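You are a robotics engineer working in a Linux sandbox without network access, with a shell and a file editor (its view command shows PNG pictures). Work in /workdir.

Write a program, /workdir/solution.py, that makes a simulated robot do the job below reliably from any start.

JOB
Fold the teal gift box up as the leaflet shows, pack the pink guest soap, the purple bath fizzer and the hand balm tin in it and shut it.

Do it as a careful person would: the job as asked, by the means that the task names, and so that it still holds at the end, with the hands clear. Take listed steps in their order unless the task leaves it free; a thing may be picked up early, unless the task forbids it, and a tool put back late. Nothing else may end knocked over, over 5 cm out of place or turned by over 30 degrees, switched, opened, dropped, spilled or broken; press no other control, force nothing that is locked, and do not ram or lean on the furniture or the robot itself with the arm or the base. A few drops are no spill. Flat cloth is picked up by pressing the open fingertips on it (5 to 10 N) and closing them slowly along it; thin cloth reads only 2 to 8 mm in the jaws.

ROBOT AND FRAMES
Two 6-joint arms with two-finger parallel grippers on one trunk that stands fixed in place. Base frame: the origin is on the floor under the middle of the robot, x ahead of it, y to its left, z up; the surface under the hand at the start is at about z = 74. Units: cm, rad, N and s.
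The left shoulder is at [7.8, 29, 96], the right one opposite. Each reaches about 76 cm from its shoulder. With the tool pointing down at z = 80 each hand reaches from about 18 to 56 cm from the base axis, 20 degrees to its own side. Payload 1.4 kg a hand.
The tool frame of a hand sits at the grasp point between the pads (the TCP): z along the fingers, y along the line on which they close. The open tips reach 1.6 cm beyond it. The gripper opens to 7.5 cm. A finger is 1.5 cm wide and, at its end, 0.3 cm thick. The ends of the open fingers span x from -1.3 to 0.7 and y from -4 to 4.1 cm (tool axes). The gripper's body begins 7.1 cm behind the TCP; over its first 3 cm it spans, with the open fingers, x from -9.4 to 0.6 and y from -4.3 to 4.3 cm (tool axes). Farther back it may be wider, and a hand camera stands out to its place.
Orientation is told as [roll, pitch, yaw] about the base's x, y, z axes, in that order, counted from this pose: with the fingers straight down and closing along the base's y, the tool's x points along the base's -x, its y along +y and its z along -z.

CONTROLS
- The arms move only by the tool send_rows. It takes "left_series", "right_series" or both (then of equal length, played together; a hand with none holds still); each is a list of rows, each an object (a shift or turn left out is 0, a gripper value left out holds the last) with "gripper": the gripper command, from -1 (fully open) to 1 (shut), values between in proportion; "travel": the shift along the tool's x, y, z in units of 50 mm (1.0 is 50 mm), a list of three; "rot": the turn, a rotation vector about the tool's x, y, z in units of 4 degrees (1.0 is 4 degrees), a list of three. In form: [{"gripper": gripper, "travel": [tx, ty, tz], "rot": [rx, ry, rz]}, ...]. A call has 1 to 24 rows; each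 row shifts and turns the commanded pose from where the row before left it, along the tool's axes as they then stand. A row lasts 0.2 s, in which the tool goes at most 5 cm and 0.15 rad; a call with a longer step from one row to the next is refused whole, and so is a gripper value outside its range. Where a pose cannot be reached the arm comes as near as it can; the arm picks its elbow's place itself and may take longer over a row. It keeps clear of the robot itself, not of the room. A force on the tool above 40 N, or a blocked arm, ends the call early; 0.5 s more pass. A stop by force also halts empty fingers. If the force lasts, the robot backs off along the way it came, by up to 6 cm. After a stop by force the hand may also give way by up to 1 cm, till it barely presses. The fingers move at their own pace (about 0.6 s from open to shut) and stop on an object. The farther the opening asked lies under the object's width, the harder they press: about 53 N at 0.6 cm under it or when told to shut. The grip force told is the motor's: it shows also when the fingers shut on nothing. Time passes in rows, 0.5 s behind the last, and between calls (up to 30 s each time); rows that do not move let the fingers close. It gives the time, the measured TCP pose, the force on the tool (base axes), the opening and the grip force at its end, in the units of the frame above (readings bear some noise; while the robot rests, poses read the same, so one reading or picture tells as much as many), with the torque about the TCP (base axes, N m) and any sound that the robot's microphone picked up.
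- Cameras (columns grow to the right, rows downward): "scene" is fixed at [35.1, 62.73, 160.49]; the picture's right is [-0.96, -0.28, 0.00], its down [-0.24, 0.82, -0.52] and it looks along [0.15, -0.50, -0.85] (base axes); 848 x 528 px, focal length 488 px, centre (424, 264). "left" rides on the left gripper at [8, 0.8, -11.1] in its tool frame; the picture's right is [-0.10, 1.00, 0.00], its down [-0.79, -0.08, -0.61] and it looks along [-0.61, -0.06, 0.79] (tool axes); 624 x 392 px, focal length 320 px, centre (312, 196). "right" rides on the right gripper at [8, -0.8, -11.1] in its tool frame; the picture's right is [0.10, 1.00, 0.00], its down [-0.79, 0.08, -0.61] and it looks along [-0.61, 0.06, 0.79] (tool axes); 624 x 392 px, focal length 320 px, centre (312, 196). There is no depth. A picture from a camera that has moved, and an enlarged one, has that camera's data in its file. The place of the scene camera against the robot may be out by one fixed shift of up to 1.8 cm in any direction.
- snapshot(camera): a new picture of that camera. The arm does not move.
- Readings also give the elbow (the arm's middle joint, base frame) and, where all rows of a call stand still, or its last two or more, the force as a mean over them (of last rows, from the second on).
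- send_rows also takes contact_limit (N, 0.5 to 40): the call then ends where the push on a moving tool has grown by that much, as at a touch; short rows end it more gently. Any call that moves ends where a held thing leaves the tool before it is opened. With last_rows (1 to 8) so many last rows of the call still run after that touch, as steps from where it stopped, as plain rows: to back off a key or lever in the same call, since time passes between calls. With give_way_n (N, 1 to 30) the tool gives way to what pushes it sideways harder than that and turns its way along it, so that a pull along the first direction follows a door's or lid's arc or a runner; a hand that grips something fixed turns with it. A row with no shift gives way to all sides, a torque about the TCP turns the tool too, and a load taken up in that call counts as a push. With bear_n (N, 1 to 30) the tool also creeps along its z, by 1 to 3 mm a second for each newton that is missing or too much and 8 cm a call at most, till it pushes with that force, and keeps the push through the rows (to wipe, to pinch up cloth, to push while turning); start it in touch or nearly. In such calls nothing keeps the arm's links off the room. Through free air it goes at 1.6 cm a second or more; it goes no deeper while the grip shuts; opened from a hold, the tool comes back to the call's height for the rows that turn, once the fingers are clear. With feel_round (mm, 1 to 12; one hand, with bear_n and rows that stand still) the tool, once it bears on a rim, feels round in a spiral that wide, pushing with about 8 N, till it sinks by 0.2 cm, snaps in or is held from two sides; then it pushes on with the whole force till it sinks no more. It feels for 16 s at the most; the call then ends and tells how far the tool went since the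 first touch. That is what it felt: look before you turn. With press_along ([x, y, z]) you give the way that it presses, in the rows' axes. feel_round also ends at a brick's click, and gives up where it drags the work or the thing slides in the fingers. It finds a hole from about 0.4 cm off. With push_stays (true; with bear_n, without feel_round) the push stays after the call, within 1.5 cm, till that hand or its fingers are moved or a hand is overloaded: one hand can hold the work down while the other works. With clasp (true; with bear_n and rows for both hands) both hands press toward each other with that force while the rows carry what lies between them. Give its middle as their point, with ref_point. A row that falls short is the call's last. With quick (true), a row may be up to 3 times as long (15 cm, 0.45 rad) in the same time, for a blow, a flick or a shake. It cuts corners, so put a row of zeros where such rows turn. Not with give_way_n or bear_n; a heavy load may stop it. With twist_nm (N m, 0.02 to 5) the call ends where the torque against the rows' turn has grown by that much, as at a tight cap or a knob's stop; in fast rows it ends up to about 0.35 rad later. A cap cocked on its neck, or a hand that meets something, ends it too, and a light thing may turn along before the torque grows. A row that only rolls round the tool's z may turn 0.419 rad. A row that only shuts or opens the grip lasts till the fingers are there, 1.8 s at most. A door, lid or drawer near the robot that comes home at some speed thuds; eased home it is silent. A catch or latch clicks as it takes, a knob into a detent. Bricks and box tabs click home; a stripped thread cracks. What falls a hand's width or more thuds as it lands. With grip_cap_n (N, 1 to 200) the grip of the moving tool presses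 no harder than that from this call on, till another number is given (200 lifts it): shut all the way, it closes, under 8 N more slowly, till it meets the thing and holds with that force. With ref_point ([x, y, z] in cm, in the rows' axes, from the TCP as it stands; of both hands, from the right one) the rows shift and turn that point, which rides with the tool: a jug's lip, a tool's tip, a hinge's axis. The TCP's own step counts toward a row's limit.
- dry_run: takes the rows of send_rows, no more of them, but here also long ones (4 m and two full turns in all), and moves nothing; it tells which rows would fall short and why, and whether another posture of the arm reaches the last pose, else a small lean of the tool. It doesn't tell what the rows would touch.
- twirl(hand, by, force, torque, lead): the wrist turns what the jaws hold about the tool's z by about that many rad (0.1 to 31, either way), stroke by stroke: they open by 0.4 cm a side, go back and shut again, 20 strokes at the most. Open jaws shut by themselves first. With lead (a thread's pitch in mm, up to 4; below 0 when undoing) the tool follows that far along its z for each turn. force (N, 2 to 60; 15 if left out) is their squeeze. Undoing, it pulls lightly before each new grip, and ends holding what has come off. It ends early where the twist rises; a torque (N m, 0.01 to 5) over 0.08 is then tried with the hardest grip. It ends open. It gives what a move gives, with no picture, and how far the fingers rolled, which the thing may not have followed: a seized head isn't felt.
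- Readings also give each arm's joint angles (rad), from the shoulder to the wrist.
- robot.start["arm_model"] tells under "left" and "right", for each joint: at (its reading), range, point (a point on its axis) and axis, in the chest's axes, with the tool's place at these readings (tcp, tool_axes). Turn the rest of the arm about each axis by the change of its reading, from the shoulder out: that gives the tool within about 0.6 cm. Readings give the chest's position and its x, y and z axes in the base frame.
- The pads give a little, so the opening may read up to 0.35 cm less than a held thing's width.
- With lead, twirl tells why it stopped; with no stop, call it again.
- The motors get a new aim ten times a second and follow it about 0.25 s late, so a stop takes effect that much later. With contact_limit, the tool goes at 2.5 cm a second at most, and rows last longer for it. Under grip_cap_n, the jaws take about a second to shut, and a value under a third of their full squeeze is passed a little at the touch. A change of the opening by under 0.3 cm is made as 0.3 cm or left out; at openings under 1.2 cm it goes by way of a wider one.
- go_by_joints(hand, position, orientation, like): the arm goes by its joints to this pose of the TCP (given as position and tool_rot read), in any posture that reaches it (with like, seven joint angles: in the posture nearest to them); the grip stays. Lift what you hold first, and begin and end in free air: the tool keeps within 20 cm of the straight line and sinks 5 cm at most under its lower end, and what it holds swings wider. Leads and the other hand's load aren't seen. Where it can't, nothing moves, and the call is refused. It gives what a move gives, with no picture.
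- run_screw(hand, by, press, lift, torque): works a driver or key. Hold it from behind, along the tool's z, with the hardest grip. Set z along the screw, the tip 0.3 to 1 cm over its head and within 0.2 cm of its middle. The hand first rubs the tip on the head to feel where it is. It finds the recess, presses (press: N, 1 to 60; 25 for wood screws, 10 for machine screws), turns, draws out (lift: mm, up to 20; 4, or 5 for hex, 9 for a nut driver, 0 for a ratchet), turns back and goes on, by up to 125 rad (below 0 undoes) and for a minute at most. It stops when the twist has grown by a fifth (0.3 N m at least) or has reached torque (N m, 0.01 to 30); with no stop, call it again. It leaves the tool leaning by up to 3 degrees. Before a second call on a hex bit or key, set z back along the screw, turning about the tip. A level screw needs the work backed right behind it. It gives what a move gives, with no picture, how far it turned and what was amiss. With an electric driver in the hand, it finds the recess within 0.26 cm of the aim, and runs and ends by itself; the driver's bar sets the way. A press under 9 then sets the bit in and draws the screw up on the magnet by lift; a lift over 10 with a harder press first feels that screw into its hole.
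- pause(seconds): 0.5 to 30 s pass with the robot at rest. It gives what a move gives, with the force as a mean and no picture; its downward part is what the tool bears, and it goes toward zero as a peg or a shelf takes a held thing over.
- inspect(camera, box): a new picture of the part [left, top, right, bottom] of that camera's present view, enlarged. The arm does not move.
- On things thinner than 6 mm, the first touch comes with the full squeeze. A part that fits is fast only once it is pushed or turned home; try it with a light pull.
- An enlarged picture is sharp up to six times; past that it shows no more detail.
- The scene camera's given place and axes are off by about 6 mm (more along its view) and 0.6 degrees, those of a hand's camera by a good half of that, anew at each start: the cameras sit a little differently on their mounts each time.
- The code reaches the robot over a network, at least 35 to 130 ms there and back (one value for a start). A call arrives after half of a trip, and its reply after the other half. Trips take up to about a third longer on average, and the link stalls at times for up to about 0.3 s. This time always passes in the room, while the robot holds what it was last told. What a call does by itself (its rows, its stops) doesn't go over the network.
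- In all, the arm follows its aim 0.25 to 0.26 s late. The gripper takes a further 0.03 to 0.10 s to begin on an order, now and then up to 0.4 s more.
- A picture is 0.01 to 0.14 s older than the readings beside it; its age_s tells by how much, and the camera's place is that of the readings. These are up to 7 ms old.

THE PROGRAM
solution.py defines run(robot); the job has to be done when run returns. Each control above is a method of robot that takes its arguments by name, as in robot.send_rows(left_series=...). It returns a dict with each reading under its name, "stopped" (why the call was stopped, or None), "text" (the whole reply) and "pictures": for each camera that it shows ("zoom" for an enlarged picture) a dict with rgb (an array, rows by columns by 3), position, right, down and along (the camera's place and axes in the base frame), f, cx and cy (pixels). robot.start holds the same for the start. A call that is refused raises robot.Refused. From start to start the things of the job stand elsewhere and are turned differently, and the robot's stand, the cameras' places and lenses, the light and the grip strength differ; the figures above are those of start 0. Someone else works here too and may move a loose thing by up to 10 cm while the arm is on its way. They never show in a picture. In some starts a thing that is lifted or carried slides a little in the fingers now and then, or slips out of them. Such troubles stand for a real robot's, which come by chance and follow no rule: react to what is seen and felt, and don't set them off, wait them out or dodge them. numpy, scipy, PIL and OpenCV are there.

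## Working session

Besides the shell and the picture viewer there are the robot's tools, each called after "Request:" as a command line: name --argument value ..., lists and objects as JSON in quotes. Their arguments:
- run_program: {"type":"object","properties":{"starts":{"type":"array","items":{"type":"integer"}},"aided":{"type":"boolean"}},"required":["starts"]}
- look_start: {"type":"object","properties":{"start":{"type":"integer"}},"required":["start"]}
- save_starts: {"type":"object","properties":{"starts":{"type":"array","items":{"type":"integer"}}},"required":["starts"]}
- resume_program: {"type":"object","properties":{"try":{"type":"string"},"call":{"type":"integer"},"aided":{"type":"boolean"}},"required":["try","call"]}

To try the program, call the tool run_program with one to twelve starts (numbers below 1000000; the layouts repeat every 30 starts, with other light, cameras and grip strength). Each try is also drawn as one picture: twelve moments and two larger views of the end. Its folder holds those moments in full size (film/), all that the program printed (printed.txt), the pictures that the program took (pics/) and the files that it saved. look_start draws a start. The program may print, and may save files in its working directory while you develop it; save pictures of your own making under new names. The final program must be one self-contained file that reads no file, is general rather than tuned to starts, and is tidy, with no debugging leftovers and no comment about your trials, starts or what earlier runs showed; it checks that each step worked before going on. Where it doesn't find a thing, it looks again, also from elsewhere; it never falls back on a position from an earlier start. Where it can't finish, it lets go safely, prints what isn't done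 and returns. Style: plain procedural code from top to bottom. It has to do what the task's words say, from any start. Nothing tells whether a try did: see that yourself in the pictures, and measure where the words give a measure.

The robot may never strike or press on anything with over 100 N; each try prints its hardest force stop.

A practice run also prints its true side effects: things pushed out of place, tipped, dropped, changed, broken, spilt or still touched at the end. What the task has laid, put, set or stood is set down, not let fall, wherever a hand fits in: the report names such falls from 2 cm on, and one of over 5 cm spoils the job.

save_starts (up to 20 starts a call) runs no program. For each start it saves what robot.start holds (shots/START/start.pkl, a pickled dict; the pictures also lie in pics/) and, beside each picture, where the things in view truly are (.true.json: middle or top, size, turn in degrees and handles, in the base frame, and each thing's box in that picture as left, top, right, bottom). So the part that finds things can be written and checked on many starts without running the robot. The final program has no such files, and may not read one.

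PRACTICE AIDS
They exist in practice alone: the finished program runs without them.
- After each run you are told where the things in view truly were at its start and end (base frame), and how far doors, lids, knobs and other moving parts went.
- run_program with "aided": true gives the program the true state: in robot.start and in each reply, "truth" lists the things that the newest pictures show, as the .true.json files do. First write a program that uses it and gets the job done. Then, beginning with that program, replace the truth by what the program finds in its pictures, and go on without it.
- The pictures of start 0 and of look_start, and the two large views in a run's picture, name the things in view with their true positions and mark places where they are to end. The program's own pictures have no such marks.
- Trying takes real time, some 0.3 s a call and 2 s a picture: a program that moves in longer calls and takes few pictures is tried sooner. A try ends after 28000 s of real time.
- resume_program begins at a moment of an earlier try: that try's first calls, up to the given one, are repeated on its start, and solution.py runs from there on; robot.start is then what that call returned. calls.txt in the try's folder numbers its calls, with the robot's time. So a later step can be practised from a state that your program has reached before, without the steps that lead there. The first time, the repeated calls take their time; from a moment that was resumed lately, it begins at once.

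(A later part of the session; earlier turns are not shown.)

Request:
run_program --starts '[31,38,45,32,35,41]' --aided true

```text
start 31: the program ran to its end; ended at 947 s after 457 calls; force stops 0; side effects: none; picture: runs/073_start31/film.png
truly, at the start (base frame, cm): teal gift box middle [54.2, 24.8, 74.1], turned 31.0 degrees; pink guest soap middle [62.9, -3.1, 75.2], turned -98.0 degrees; teal gift box inside top [54.1, 25.0, 74.3], turned 31.0 degrees; purple bath fizzer middle [51.6, -2.7, 75.1], turned -151.0 degrees; hand balm tin middle [66.6, -12.1, 75.0], turned 176.0 degrees; teal gift box left back ear middle [38.1, 27.7, 74.1], turned to 0.0 degrees (shut 90.0, open 0.0); teal gift box left side middle [43.6, 18.5, 74.1], turned to 0.0 degrees (shut 90.0, open 0.0); teal gift box left lid wing middle [33.4, 37.4, 74.1], turned to 0.0 degrees (shut 90.0, open 0.0); teal gift box back wall middle [48.6, 34.1, 74.1], turned to -0.0 degrees (shut 90.0, open 0.0); teal gift box left front ear middle [49.2, 9.3, 74.1], turned to -0.0 degrees (shut 90.0, open 0.0); teal gift box lid middle [43.2, 42.9, 74.1], turned to 0.0 degrees (shut 90.0, open 0.0); teal gift box front wall middle [59.8, 15.5, 74.1], turned to -0.0 degrees (shut 90.0, open 0.0); teal gift box lid flap middle [38.2, 51.3, 74.1], turned to 0.0 degrees (shut 90.0, open 0.0); teal gift box wall top middle [61.3, 13.0, 74.1], turned to -0.0 degrees (shut 90.0, open 0.0); teal gift box right back ear middle [59.1, 40.4, 74.1], turned to 0.0 degrees (shut 90.0, open 0.0); teal gift box right lid wing middle [52.7, 49.0, 74.1], turned to 0.0 degrees (shut 90.0, open 0.0)
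truly, at the end (base frame, cm): teal gift box left lid wing middle [37.7, -4.8, 77.3], turned to 98.3 degrees (shut 90.0, open 0.0); teal gift box left side middle [37.0, -5.3, 76.8], turned to 89.7 degrees (shut 90.0, open 0.0); teal gift box left back ear middle [39.4, 2.7, 76.8], turned to 89.5 degrees (shut 90.0, open 0.0); teal gift box lid middle [46.6, -4.0, 79.3], turned to 93.3 degrees (shut 90.0, open 0.0); teal gift box wall top middle [47.1, -12.5, 79.5], turned to 83.6 degrees (shut 90.0, open 0.0); teal gift box lid flap middle [47.0, -11.7, 77.0], turned to 86.5 degrees (shut 90.0, open 0.0); teal gift box inner wall middle [47.0, -12.2, 76.9], turned to 95.5 degrees (shut 90.0, open 0.0); teal gift box front wall middle [47.1, -12.9, 76.8], turned to 89.5 degrees (shut 90.0, open 0.0); teal gift box back wall middle [46.1, 3.5, 76.8], turned to 87.7 degrees (shut 90.0, open 0.0); teal gift box right side middle [56.3, -4.1, 76.8], turned to 89.7 degrees (shut 90.0, open 0.0)
truly, parts that move: teal gift box left back ear turns from 90 (shut) to 0 (open) degrees: 0 at the start, -78.9 to 146.7 on the way, 89.5 at the end; teal gift box left side turns from 90 (shut) to 0 (open) degrees: 0 at the start, -5.6 to 161.5 on the way, 89.7 at the end; teal gift box left lid wing turns from 90 (shut) to 0 (open) degrees: 0 at the start, 0 to 172 on the way, 98.3 at the end; teal gift box back wall turns from 90 (shut) to 0 (open) degrees: -0 at the start, -1.1 to 90.5 on the way, 87.7 at the end; teal gift box left front ear turns from 90 (shut) to 0 (open) degrees: -0 at the start, -78.9 to 151.9 on the way, 89.6 at the end; teal gift box lid turns from 90 (shut) to 0 (open) degrees: 0 at the start, -0.4 to 94.7 on the way, 93.3 at the end; teal gift box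 front wall turns from 90 (shut) to 0 (open) degrees: -0 at the start, -1.6 to 90.5 on the way, 89.5 at the end; teal gift box lid flap turns from 90 (shut) to 0 (open) degrees: 0 at the start, 0 to 134.4 on the way, 86.5 at the end
Trouble with the lid: lid at 110 degrees.
The box is folded, packed and shut.

start 38: the program ran to its end; ended at 1014 s after 472 calls; force stops 0; side effects: none; picture: runs/073_start38/film.png
truly, at the start (base frame, cm): teal gift box middle [53.0, 31.0, 74.1], turned 126.0 degrees; pink guest soap middle [57.4, -9.9, 75.2], turned 166.0 degrees; teal gift box inside top [52.9, 30.9, 74.3], turned 126.0 degrees; purple bath fizzer middle [33.7, -15.8, 75.1], turned -110.0 degrees; hand balm tin middle [51.2, -17.9, 75.0], turned 108.0 degrees; teal gift box lid middle [36.0, 18.5, 74.1], turned to 0.0 degrees (shut 90.0, open 0.0); teal gift box right lid wing middle [29.1, 27.4, 74.1], turned to 0.0 degrees (shut 90.0, open 0.0); teal gift box lid flap middle [28.1, 12.7, 74.1], turned to 0.0 degrees (shut 90.0, open 0.0); teal gift box back wall middle [44.3, 24.6, 74.1], turned to -0.0 degrees (shut 90.0, open 0.0); teal gift box right back ear middle [37.1, 34.6, 74.1], turned to 0.0 degrees (shut 90.0, open 0.0); teal gift box left lid wing middle [42.4, 9.3, 74.1], turned to 0.0 degrees (shut 90.0, open 0.0); teal gift box left back ear middle [51.6, 14.7, 74.1], turned to 0.0 degrees (shut 90.0, open 0.0); teal gift box right side middle [45.7, 41.0, 74.1], turned to 0.0 degrees (shut 90.0, open 0.0); teal gift box left side middle [60.3, 21.1, 74.1], turned to -0.0 degrees (shut 90.0, open 0.0); teal gift box front wall middle [61.8, 37.4, 74.1], turned to -0.0 degrees (shut 90.0, open 0.0); teal gift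 box right front ear middle [54.4, 47.3, 74.1], turned to -0.0 degrees (shut 90.0, open 0.0)
truly, at the end (base frame, cm): teal gift box middle [40.8, -6.0, 74.1], turned 3.0 degrees; teal gift box left lid wing middle [31.9, -6.1, 77.5], turned to 98.9 degrees (shut 90.0, open 0.0); teal gift box left side middle [31.1, -6.5, 76.8], turned to 89.5 degrees (shut 90.0, open 0.0); teal gift box lid middle [40.7, -5.3, 79.5], turned to 92.1 degrees (shut 90.0, open 0.0); teal gift box left back ear middle [33.6, 1.4, 76.8], turned to 89.5 degrees (shut 90.0, open 0.0); teal gift box wall top middle [41.2, -13.9, 79.5], turned to 81.6 degrees (shut 90.0, open 0.0); teal gift box lid flap middle [41.1, -13.0, 77.3], turned to 87.6 degrees (shut 90.0, open 0.0); teal gift box inner wall middle [41.2, -13.5, 76.9], turned to 97.6 degrees (shut 90.0, open 0.0); teal gift box front wall middle [41.2, -14.2, 76.8], turned to 89.5 degrees (shut 90.0, open 0.0); teal gift box back wall middle [40.3, 2.2, 76.8], turned to 87.6 degrees (shut 90.0, open 0.0); teal gift box right side middle [50.4, -5.5, 76.8], turned to 89.5 degrees (shut 90.0, open 0.0)
truly, parts that move: teal gift box lid turns from 90 (shut) to 0 (open) degrees: 0 at the start, -0.4 to 92.2 on the way, 92.1 at the end; teal gift box right lid wing turns from 90 (shut) to 0 (open) degrees: 0 at the start, 0 to 172 on the way, 99.7 at the end; teal gift box lid flap turns from 90 (shut) to 0 (open) degrees: 0 at the start, 0 to 128.4 on the way, 87.6 at the end; teal gift box back wall turns from 90 (shut) to 0 (open) degrees: -0 at the start, -1.7 to 90.5 on the way, 87.6 at the end; teal gift box right back ear turns from 90 (shut) to 0 (open) degrees: 0 at the start, -78.9 to 118.2 on the way, 89.9 at the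 end; teal gift box left lid wing turns from 90 (shut) to 0 (open) degrees: 0 at the start, 0 to 172 on the way, 98.9 at the end; teal gift box left back ear turns from 90 (shut) to 0 (open) degrees: 0 at the start, -78.9 to 146 on the way, 89.5 at the end; teal gift box right side turns from 90 (shut) to 0 (open) degrees: 0 at the start, 0 to 161.6 on the way, 89.5 at the end
Trouble with the tin: stopped in row 4 (right hand): the held thing left the tool; the commanded pose is now the measured one.
The box is folded, packed and shut.

start 45: the program ran to its end; ended at 1199 s after 567 calls; force stops 0; side effects: none; picture: runs/073_start45/film.png
truly, at the start (base frame, cm): teal gift box middle [49.4, 32.4, 74.1], turned 151.0 degrees; pink guest soap middle [51.5, -7.3, 75.2], turned -18.0 degrees; teal gift box inside top [49.3, 32.3, 74.3], turned 151.0 degrees; purple bath fizzer middle [55.6, -17.1, 75.1], turned 145.0 degrees; hand balm tin middle [67.4, 4.8, 75.0], turned 108.0 degrees; teal gift box right lid wing middle [29.2, 19.0, 74.1], turned to 0.0 degrees (shut 90.0, open 0.0); teal gift box lid middle [39.2, 13.9, 74.1], turned to -0.0 degrees (shut 90.0, open 0.0); teal gift box right back ear middle [33.4, 28.9, 74.1], turned to 0.0 degrees (shut 90.0, open 0.0); teal gift box lid flap middle [34.4, 5.3, 74.1], turned to 0.0 degrees (shut 90.0, open 0.0); teal gift box back wall middle [44.2, 22.9, 74.1], turned to -0.0 degrees (shut 90.0, open 0.0); teal gift box left lid wing middle [48.9, 8.2, 74.1], turned to 0.0 degrees (shut 90.0, open 0.0); teal gift box right side middle [38.6, 38.4, 74.1], turned to 0.0 degrees (shut 90.0, open 0.0); teal gift box left back ear middle [55.0, 17.1, 74.1], turned to 0.0 degrees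 (shut 90.0, open 0.0); teal gift box left side middle [60.2, 26.5, 74.1], turned to -0.0 degrees (shut 90.0, open 0.0); teal gift box right front ear middle [43.8, 47.8, 74.1], turned to -0.0 degrees (shut 90.0, open 0.0); teal gift box front wall middle [54.6, 41.9, 74.1], turned to -0.0 degrees (shut 90.0, open 0.0)
truly, at the end (base frame, cm): teal gift box left lid wing middle [32.7, -4.8, 77.3], turned to 98.3 degrees (shut 90.0, open 0.0); teal gift box left side middle [31.9, -5.2, 76.8], turned to 89.7 degrees (shut 90.0, open 0.0); teal gift box lid middle [41.5, -3.8, 79.4], turned to 92.9 degrees (shut 90.0, open 0.0); teal gift box wall top middle [42.1, -12.3, 79.5], turned to 83.1 degrees (shut 90.0, open 0.0); teal gift box left back ear middle [34.3, 2.8, 76.8], turned to 89.5 degrees (shut 90.0, open 0.0); teal gift box lid flap middle [42.1, -11.5, 77.1], turned to 86.9 degrees (shut 90.0, open 0.0); teal gift box inner wall middle [42.1, -12.0, 76.9], turned to 96.1 degrees (shut 90.0, open 0.0); teal gift box front wall middle [42.2, -12.7, 76.8], turned to 89.5 degrees (shut 90.0, open 0.0); teal gift box back wall middle [41.0, 3.7, 76.8], turned to 87.7 degrees (shut 90.0, open 0.0); teal gift box right side middle [51.2, -3.8, 76.8], turned to 89.7 degrees (shut 90.0, open 0.0)
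truly, parts that move: teal gift box right lid wing turns from 90 (shut) to 0 (open) degrees: 0 at the start, 0 to 172 on the way, 98.6 at the end; teal gift box lid turns from 90 (shut) to 0 (open) degrees: -0 at the start, -0.3 to 94.7 on the way, 92.9 at the end; teal gift box right back ear turns from 90 (shut) to 0 (open) degrees: 0 at the start, -78.9 to 119.1 on the way, 89.5 at the end; teal gift box lid flap turns from 90 (shut) to 0 (open) degrees: 0 at the start, 0 to 127.4 on the way, 86.9 at the end; teal gift box back wall turns from 90 (shut) to 0 (open) degrees: -0 at the start, -1.4 to 90.5 on the way, 87.7 at the end; teal gift box left lid wing turns from 90 (shut) to 0 (open) degrees: 0 at the start, 0 to 172 on the way, 98.3 at the end; teal gift box right side turns from 90 (shut) to 0 (open) degrees: 0 at the start, 0 to 161.5 on the way, 89.7 at the end; teal gift box left back ear turns from 90 (shut) to 0 (open) degrees: 0 at the start, -78.9 to 146.2 on the way, 89.5 at the end
Trouble with a wing: wing- at 13 degrees.
Trouble with a wing: wing- at 21 degrees.
Trouble with the lid: lid at 118 degrees.
Trouble with the lid: lid at 121 degrees.
Trouble with the lid: lid at 119 degrees.
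Trouble with the lid: lid at 119 degrees.
Stopped, since the lid didn't work. Not done: shutting the box.

start 32: the program ran to its end; ended at 902 s after 424 calls; force stops 0; side effects: none; picture: runs/073_start32/film.png
truly, at the start (base frame, cm): teal gift box middle [38.1, 13.1, 74.1], turned -27.0 degrees; pink guest soap middle [52.1, -16.4, 75.2], turned -11.0 degrees; teal gift box inside top [38.2, 13.2, 74.3], turned -27.0 degrees; purple bath fizzer middle [35.2, -14.7, 75.1], turned 91.0 degrees; hand balm tin middle [55.1, -6.9, 75.0], turned -87.0 degrees; teal gift box left side middle [27.2, 18.7, 74.1], turned to 0.0 degrees (shut 90.0, open 0.0); teal gift box front wall middle [33.2, 3.4, 74.1], turned to -0.0 degrees (shut 90.0, open 0.0); teal gift box left front ear middle [22.3, 9.1, 74.1], turned to -0.0 degrees (shut 90.0, open 0.0); teal gift box wall top middle [31.8, 0.8, 74.1], turned to -0.0 degrees (shut 90.0, open 0.0); teal gift box inner wall middle [30.5, -1.8, 74.1], turned to -0.0 degrees (shut 90.0, open 0.0); teal gift box back wall middle [43.1, 22.7, 74.1], turned to -0.0 degrees (shut 90.0, open 0.0); teal gift box left back ear middle [32.1, 28.3, 74.1], turned to 0.0 degrees (shut 90.0, open 0.0); teal gift box right front ear middle [44.2, -2.1, 74.1], turned to -0.0 degrees (shut 90.0, open 0.0); teal gift box right side middle [49.1, 7.5, 74.1], turned to 0.0 degrees (shut 90.0, open 0.0); teal gift box right back ear middle [54.0, 17.0, 74.1], turned to 0.0 degrees (shut 90.0, open 0.0); teal gift box lid middle [47.8, 31.9, 74.1], turned to 0.0 degrees (shut 90.0, open 0.0)
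truly, at the end (base frame, cm): teal gift box left lid wing middle [33.5, -6.2, 77.1], turned to 98.3 degrees (shut 90.0, open 0.0); teal gift box left side middle [32.8, -6.7, 76.8], turned to 89.7 degrees (shut 90.0, open 0.0); teal gift box lid middle [42.4, -5.5, 79.2], turned to 94.4 degrees (shut 90.0, open 0.0); teal gift box left back ear middle [35.3, 1.3, 76.8], turned to 89.5 degrees (shut 90.0, open 0.0); teal gift box wall top middle [42.9, -14.0, 79.5], turned to 86.2 degrees (shut 90.0, open 0.0); teal gift box inner wall middle [42.8, -13.7, 76.9], turned to 93.0 degrees (shut 90.0, open 0.0); teal gift box lid flap middle [42.8, -13.2, 76.6], turned to 85.4 degrees (shut 90.0, open 0.0); teal gift box front wall middle [42.9, -14.4, 76.8], turned to 89.5 degrees (shut 90.0, open 0.0); teal gift box back wall middle [42.0, 2.1, 76.8], turned to 87.8 degrees (shut 90.0, open 0.0); teal gift box right side middle [52.1, -5.7, 76.8], turned to 89.7 degrees (shut 90.0, open 0.0)
truly, parts that move: teal gift box left side turns from 90 (shut) to 0 (open) degrees: 0 at the start, 0 to 161.5 on the way, 89.7 at the end; teal gift box front wall turns from 90 (shut) to 0 (open) degrees: -0 at the start, -1.1 to 90.7 on the way, 89.5 at the end; teal gift box left front ear turns from 90 (shut) to 0 (open) degrees: -0 at the start, -78.9 to 155.9 on the way, 89.6 at the end; teal gift box wall top turns from 90 (shut) to 0 (open) degrees: -0 at the start, -0.1 to 97.7 on the way, 86.2 at the end; teal gift box inner wall turns from 90 (shut) to 0 (open) degrees: -0 at the start, -0 to 110.4 on the way, 93 at the end; teal gift box back wall turns from 90 (shut) to 0 (open) degrees: -0 at the start, -1.2 to 90.5 on the way, 87.8 at the end; teal gift box left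 back ear turns from 90 (shut) to 0 (open) degrees: 0 at the start, -78.9 to 156.1 on the way, 89.5 at the end; teal gift box right front ear turns from 90 (shut) to 0 (open) degrees: -0 at the start, -78.9 to 123.8 on the way, 89.6 at the end
The box is folded, packed and shut.

start 35: the program ran to its end; ended at 893 s after 431 calls; force stops 0; side effects: none; picture: runs/073_start35/film.png
truly, at the start (base frame, cm): teal gift box middle [40.3, 14.0, 74.1], turned -25.0 degrees; pink guest soap middle [27.7, -12.7, 75.2], turned -155.0 degrees; teal gift box inside top [40.4, 14.1, 74.3], turned -25.0 degrees; purple bath fizzer middle [46.4, -19.9, 75.1], turned 36.0 degrees; hand balm tin middle [51.9, -7.7, 75.0], turned -65.0 degrees; teal gift box left front ear middle [24.6, 9.4, 74.1], turned to -0.0 degrees (shut 90.0, open 0.0); teal gift box left side middle [29.2, 19.2, 74.1], turned to 0.0 degrees (shut 90.0, open 0.0); teal gift box front wall middle [35.8, 4.1, 74.1], turned to -0.0 degrees (shut 90.0, open 0.0); teal gift box wall top middle [34.5, 1.4, 74.1], turned to -0.0 degrees (shut 90.0, open 0.0); teal gift box inner wall middle [33.2, -1.2, 74.1], turned to -0.0 degrees (shut 90.0, open 0.0); teal gift box left back ear middle [33.8, 28.9, 74.1], turned to 0.0 degrees (shut 90.0, open 0.0); teal gift box back wall middle [44.9, 23.8, 74.1], turned to -0.0 degrees (shut 90.0, open 0.0); teal gift box right front ear middle [46.9, -1.0, 74.1], turned to -0.0 degrees (shut 90.0, open 0.0); teal gift box right side middle [51.5, 8.7, 74.1], turned to 0.0 degrees (shut 90.0, open 0.0); teal gift box right back ear middle [56.1, 18.5, 74.1], turned to 0.0 degrees (shut 90.0, open 0.0); teal gift box left lid wing middle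 [39.3, 38.2, 74.1], turned to 0.0 degrees (shut 90.0, open 0.0)
truly, at the end (base frame, cm): teal gift box middle [41.1, -6.0, 74.1], turned 2.0 degrees; teal gift box left lid wing middle [32.2, -5.9, 77.2], turned to 98.0 degrees (shut 90.0, open 0.0); teal gift box left side middle [31.5, -6.3, 76.8], turned to 89.7 degrees (shut 90.0, open 0.0); teal gift box lid middle [41.1, -5.3, 79.2], turned to 93.8 degrees (shut 90.0, open 0.0); teal gift box left back ear middle [34.2, 1.6, 76.8], turned to 89.5 degrees (shut 90.0, open 0.0); teal gift box wall top middle [41.4, -13.8, 79.5], turned to 85.2 degrees (shut 90.0, open 0.0); teal gift box lid flap middle [41.4, -13.0, 76.8], turned to 86.0 degrees (shut 90.0, open 0.0); teal gift box inner wall middle [41.4, -13.4, 76.9], turned to 94.0 degrees (shut 90.0, open 0.0); teal gift box front wall middle [41.4, -14.2, 76.8], turned to 89.5 degrees (shut 90.0, open 0.0); teal gift box back wall middle [40.9, 2.3, 76.8], turned to 87.7 degrees (shut 90.0, open 0.0); teal gift box right side middle [50.8, -5.6, 76.8], turned to 89.7 degrees (shut 90.0, open 0.0)
truly, parts that move: teal gift box left front ear turns from 90 (shut) to 0 (open) degrees: -0 at the start, -78.9 to 148.8 on the way, 89.6 at the end; teal gift box left side turns from 90 (shut) to 0 (open) degrees: 0 at the start, 0 to 161.6 on the way, 89.7 at the end; teal gift box front wall turns from 90 (shut) to 0 (open) degrees: -0 at the start, -0.8 to 90.5 on the way, 89.5 at the end; teal gift box wall top turns from 90 (shut) to 0 (open) degrees: -0 at the start, -0.1 to 96.8 on the way, 85.2 at the end; teal gift box inner wall turns from 90 (shut) to 0 (open) degrees: -0 at the start, -0 to 110.3 on the way, 94 at the end; teal gift box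 left back ear turns from 90 (shut) to 0 (open) degrees: 0 at the start, -78.9 to 154.9 on the way, 89.5 at the end; teal gift box back wall turns from 90 (shut) to 0 (open) degrees: -0 at the start, -1.1 to 90.5 on the way, 87.7 at the end; teal gift box right front ear turns from 90 (shut) to 0 (open) degrees: -0 at the start, -78.9 to 123 on the way, 89.6 at the end
The box is folded, packed and shut.

start 41: the program ran to its end; ended at 924 s after 448 calls; force stops 0; side effects: none; picture: runs/073_start41/film.png
truly, at the start (base frame, cm): teal gift box middle [52.6, 13.5, 74.1], turned 10.0 degrees; pink guest soap middle [30.8, -21.1, 75.2], turned 98.0 degrees; teal gift box inside top [52.6, 13.7, 74.3], turned 10.0 degrees; purple bath fizzer middle [42.1, -9.0, 75.1], turned -127.0 degrees; hand balm tin middle [39.8, -30.5, 75.0], turned -10.0 degrees; teal gift box left side middle [40.5, 11.3, 74.1], turned to 0.0 degrees (shut 90.0, open 0.0); teal gift box left front ear middle [42.5, 0.8, 74.1], turned to -0.0 degrees (shut 90.0, open 0.0); teal gift box left back ear middle [38.6, 21.9, 74.1], turned to 0.0 degrees (shut 90.0, open 0.0); teal gift box front wall middle [54.6, 2.9, 74.1], turned to -0.0 degrees (shut 90.0, open 0.0); teal gift box back wall middle [50.7, 24.2, 74.1], turned to -0.0 degrees (shut 90.0, open 0.0); teal gift box wall top middle [55.1, 0.0, 74.1], turned to -0.0 degrees (shut 90.0, open 0.0); teal gift box left lid wing middle [37.7, 32.6, 74.1], turned to 0.0 degrees (shut 90.0, open 0.0); teal gift box inner wall middle [55.6, -2.9, 74.1], turned to -0.0 degrees (shut 90.0, open 0.0); teal gift box lid middle [48.8, 34.3, 74.1], turned to 0.0 degrees (shut 90.0, open 0.0); teal gift box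 right side middle [64.7, 15.8, 74.1], turned to 0.0 degrees (shut 90.0, open 0.0); teal gift box right front ear middle [66.7, 5.2, 74.1], turned to -0.0 degrees (shut 90.0, open 0.0)
truly, at the end (base frame, cm): teal gift box left lid wing middle [31.5, -7.0, 77.4], turned to 99.3 degrees (shut 90.0, open 0.0); teal gift box left side middle [30.7, -7.4, 76.8], turned to 89.5 degrees (shut 90.0, open 0.0); teal gift box lid middle [40.3, -6.2, 79.4], turned to 92.7 degrees (shut 90.0, open 0.0); teal gift box left back ear middle [33.2, 0.6, 76.8], turned to 89.5 degrees (shut 90.0, open 0.0); teal gift box wall top middle [40.8, -14.8, 79.5], turned to 83.5 degrees (shut 90.0, open 0.0); teal gift box lid flap middle [40.7, -13.9, 77.1], turned to 87.1 degrees (shut 90.0, open 0.0); teal gift box inner wall middle [40.7, -14.4, 76.9], turned to 95.7 degrees (shut 90.0, open 0.0); teal gift box front wall middle [40.8, -15.1, 76.8], turned to 89.5 degrees (shut 90.0, open 0.0); teal gift box back wall middle [39.9, 1.3, 76.8], turned to 87.7 degrees (shut 90.0, open 0.0); teal gift box right side middle [50.0, -6.4, 76.8], turned to 89.5 degrees (shut 90.0, open 0.0)
truly, parts that move: teal gift box left side turns from 90 (shut) to 0 (open) degrees: 0 at the start, 0 to 161.8 on the way, 89.5 at the end; teal gift box left front ear turns from 90 (shut) to 0 (open) degrees: -0 at the start, -78.9 to 152.2 on the way, 89.6 at the end; teal gift box left back ear turns from 90 (shut) to 0 (open) degrees: 0 at the start, -78.9 to 158.9 on the way, 89.5 at the end; teal gift box front wall turns from 90 (shut) to 0 (open) degrees: -0 at the start, -0.6 to 90.5 on the way, 89.5 at the end; teal gift box back wall turns from 90 (shut) to 0 (open) degrees: -0 at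 the start, -1.5 to 90.5 on the way, 87.7 at the end; teal gift box wall top turns from 90 (shut) to 0 (open) degrees: -0 at the start, -0.1 to 97.1 on the way, 83.5 at the end; teal gift box left lid wing turns from 90 (shut) to 0 (open) degrees: 0 at the start, 0 to 172 on the way, 99.3 at the end; teal gift box inner wall turns from 90 (shut) to 0 (open) degrees: -0 at the start, -0 to 104.5 on the way, 95.7 at the end
The box is folded, packed and shut.
```

```bash
cd /workdir; ./sm.sh
```

```text
== 073_start31
  box [54.1 24.7] 31 off [-0.1 -0.1 0.2] edge 34.9 4.5
   7.1@412 !! Trouble with the lid: lid at 110 degrees.
   7.1@412 !! The box is folded, packed and shut.
   strokes 4 agmin 0.96 side-=92/90 side+=93/91 be+=82/81 fe-=79/82 fe+=81/81 be-=84/81 front=89/90 back=28/25 wing-=100/99 wing+=98/99 flap=63/59 back=89/88 lid=110/95 flap=86/85 back=88/88 lid=92/93 flap=63/86
== 073_start32
   0  MISS right 0.5 [0.98, 0.65, 1.39, 0.95, 1.78, 1.98] transit:11<survey:13
  box [37.1 13.3] -27 off [-1. 0.2 0.1] edge 20.0 0.0
   7.1@398 !! The box is folded, packed and shut.
   strokes 3 agmin 0.94 side-=90/91 side+=95/92 be+=83/81 fe-=79/82 fe+=81/81 be-=87/84 front=89/90 back=28/28 wing-=101/99 wing+=102/99 flap=72/68 back=90/88 lid=92/94 flap=59/85
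== 073_start35
  box [40.2 14.4] -24 off [-0.1 0.4 0.6] edge 21.8 -4.0
   7.1@405 !! The box is folded, packed and shut.
   strokes 3 agmin 0.91 side-=90/91 side+=95/92 be+=84/81 fe-=77/81 fe+=80/81 be-=84/82 fe-=77/90 front=89/90 back=29/29 wing-=100/99 wing+=103/99 flap=69/66 back=89/88 lid=92/94 flap=61/86
== 073_start38
  box [53.7 31.1] 127 off [0.7 0.1 0.5] edge 28.8 -3.0
   6.0@397  STOP 937.8 stopped in row 4 (right hand): the held thing left the tool
   6.0@397 !! Trouble with the tin: stopped in row 4 (right hand): the held thing left the tool
   7.1@446 !! The box is folded, packed and shut.
   strokes 7 agmin 0.96 side-=91/92 side+=93/92 be+=81/80 fe-=82/82 fe+=79/81 be-=85/80 front=89/90 back=32/29 wing-=99/99 wing+=105/100 flap=65/56 lid=94/92 flap=86/88 back=85/88
== 073_start41
  box [53.5 13.8] 11 off [0.9 0.3 0.5] edge 25.8 -1.5
   7.1@422 !! The box is folded, packed and shut.
   strokes 3 agmin 0.96 side-=91/91 side+=94/92 be+=82/80 fe-=79/82 fe+=83/81 be-=84/84 front=93/90 back=30/28 wing-=102/100 wing+=103/99 flap=67/56 back=90/88 lid=92/93 flap=57/87
== 073_start45
  box [49. 32.9] 152 off [-0.4 0.5 1.1] edge 30.8 -3.0
   5.5@355 !! Trouble with a wing: wing- at 13 degrees.
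   5.5@355 !! Trouble with a wing: wing- at 21 degrees.
   7.1@484 !! Trouble with the lid: lid at 118 degrees.
   7.1@484 !! Trouble with the lid: lid at 121 degrees.
   7.1@484 !! Trouble with the lid: lid at 119 degrees.
   7.1@484 !! Trouble with the lid: lid at 119 degrees.
   7.1@484 !! Stopped, since the lid didn't work. Not done: shutting the box.
   strokes 10 agmin 0.96 side-=91/91 side+=92/92 be+=82/80 fe-=80/82 fe+=78/81 be-=88/81 front=90/90 back=31/28 wing-=13/12 wing-=21/18 wing-=99/99 wing+=101/100 flap=69/57 lid=118/94 flap=86/86 back=88/88 lid=121/92 flap=86/87 back=86/88 lid=119/93 flap=86/87 back=87/88 lid=119/93 flap=86/87 back=87/88
```

```bash
cd /workdir && ls && wc -l src/*.py && cat src/j_main.py
```

```text
a.png
all.png
b.png
build.py
clear.py
d2.py
d3.py
d4.py
design.py
dev.py
ed.py
exp.py
exp_lid.py
exph.py
exph_old.py
harness.py
kin1.py
kin2.py
kin3.py
kk.py
lg.sh
lk.py
lkall.py
mock.py
mockall.sh
mont.py
o1.txt
o2.txt
obs.pkl
obs2.pkl
old
pics
plat.py
rect.py
rect2.py
rs.sh
runs
shape.py
shots
sm.sh
solution.py
src
st.sh
start0
stiff.py
t.py
tips.py
tt.py
vm.py
  179 src/a_core.py
   93 src/b_model.py
  162 src/c_vis.py
  206 src/d_move.py
  133 src/e_cal.py
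  115 src/f_look.py
  172 src/g_table.py
  227 src/h_things.py
  396 src/i_fold.py
  105 src/j_main.py
 1788 total


# ---------------------------------------------------------------- the job

def station(rig, name):
    """Where the box has to lie for a step, so that both hands reach their parts of it and it stays on the table."""
    if name == "sides":
        return flat_pose(max(41.5, edge_at(rig, 15) + 9), 10, 18)
    x = max(39.5, edge_at(rig, 0) + 8)
    if name == "front":
        return flat_pose(x, -7, np.interp(x - edge_at(rig, 16), (10, 15), (-19, -8)))
    if name == "far wing":
        return flat_pose(x, -7, max(yaw_of(station(rig, "front")), 3 * (x - 39.5) - 17))
    if name == "lid":
        return flat_pose(x + 0.5, -8, min(6 + 2 * (x - 39.5), 15))
    return flat_pose(max(41.5, edge_at(rig, -8) + 11), -6, 3)


def at_station(rig, name):
    return lambda: drag_box(rig, station(rig, name))


def get_bearings(rig):
    for attempt in range(3):
        try:
            pictures = survey(rig, spot_blank(rig, attempt))
            for x, y in ((40, -30), (26, -24)):
                transit(rig, {"right": lookout(rig, "right", x, y)})
                pictures.append(take(rig, "right"))
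            map_table(rig, pictures)
            return
        except RuntimeError as error:
            print(f"Trouble with finding the blank: {error}.")
            stand_clear(rig)
            for hand in HANDS:
                rig["dq"][hand] = rig["mount"][hand] = np.zeros(6)
    raise RuntimeError("the blank wasn't found")


def fold_sides(rig):
    look(rig, {})
    overhang = edge_at(rig, 2) > 31.5
    goal = station(rig, "sides") if overhang else flat_pose(max(42, edge_at(rig, 2) + 17.5), 10, 18)
    push_blank(rig, goal)
    for side in (1,) if overhang else (-1, 1):
        carry_out(rig, "starting a side's crease", lambda: tip_blank(rig, side), {})
    for side, s in ((-1, "-"), (1, "+")):
        carry_out(rig, "a side wall", lambda: fold_side(rig, side),
                  {"side" + s: (76, 88, 110), "front ear" + s: (-90, -39, 90), "back ear" + s: (-90, -39, 90)},
                  at_station(rig, "sides") if side > 0 else None)


def fold_ears(rig):
    for side, end, place in ((1, 1, "sides"), (-1, -1, "sides"), (1, -1, "front"), (-1, 1, "front")):
        name = ("back" if end > 0 else "front") + " ear" + "+-"[side < 0]
        carry_out(rig, "an ear", lambda: fold_ear(rig, side, end), {name: (68, 82, 105)}, at_station(rig, place))


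def fold_front_wall(rig):
    place = at_station(rig, "front")
    carry_out(rig, "starting the front crease", lambda: break_crease(rig, "front", "right", (1, -11.3), aim(270, 42, 90), -1), {}, place)
    rig["folds"]["front"] = 7
    carry_out(rig, "the front wall", lambda: fold_front(rig), {"front": (78, 90, 102), "top": (0, 88, 180), "inner": (0, 92, 180)}, place)
    rig["folds"].update(dict.fromkeys(("front", "top", "inner", "side+", "side-", "front ear+", "front ear-"), 90))


def fold_lid(rig):
    for name, at, rot, side in (("wing+", (11.2, 24), swing(aim(90, 30, 270), 10, 180), -1),
                                ("flap", (0, 30.7), aim(90, 34, 270), -1),
                                ("wing-", (-11.2, 24), swing(aim(90, 25, 270), 10, 0), 1)):
        place = at_station(rig, "far wing" if name == "wing+" else "front")
        carry_out(rig, "starting a crease of the lid", lambda: break_crease(rig, name, "left", at, rot, side), {}, place)
        rig["folds"][name] = 8
    carry_out(rig, "the back wall", lambda: fold_back(rig), {"back": (18, 29, 50)}, place)
    carry_out(rig, "a wing", lambda: fold_lid_panel(rig, "wing-"), {"wing-": (88, 96, 130)}, place)
    place = at_station(rig, "lid")
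    carry_out(rig, "a wing", lambda: fold_lid_panel(rig, "wing+"), {"wing+": (88, 96, 130)}, place)
    carry_out(rig, "the flap", lambda: fold_lid_panel(rig, "flap"), {"flap": (48, 67, 100)}, place)
    for _ in range(3):
        drag_box(rig, station(rig, "end"))
        if not rig["folds"]["hanging"]:
            return
        carry_out(rig, "setting the tray down", lambda: set_tray_down(rig), {})
    raise RuntimeError("the tray doesn't stay on the table")


def shut(rig):
    rig["folds"].update({"back ear+": 88, "back ear-": 88})
    carry_out(rig, "the lid", lambda: shut_lid(rig), {"back": (80, 89, 100), "lid": (85, 92, 105), "flap": (0, 86, 180)},
              at_station(rig, "end"))


def run(robot):
    rig = connect(robot)
    stages = [("finding the blank", get_bearings), ("making room", clear_table), ("the side walls", fold_sides),
              ("the ears", fold_ears), ("the front wall", fold_front_wall), ("the lid's creases", fold_lid),
              ("packing", pack), ("shutting the box", shut)]
    for done, (_, stage) in enumerate(stages):
        try:
            stage(rig)
        except (RuntimeError, robot.Refused) as error:
            stand_clear(rig)
            print(f"Stopped, since {error}. Not done: {', '.join(name for name, _ in stages[done:])}.")
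            return
    print("The box is folded, packed and shut.")
```

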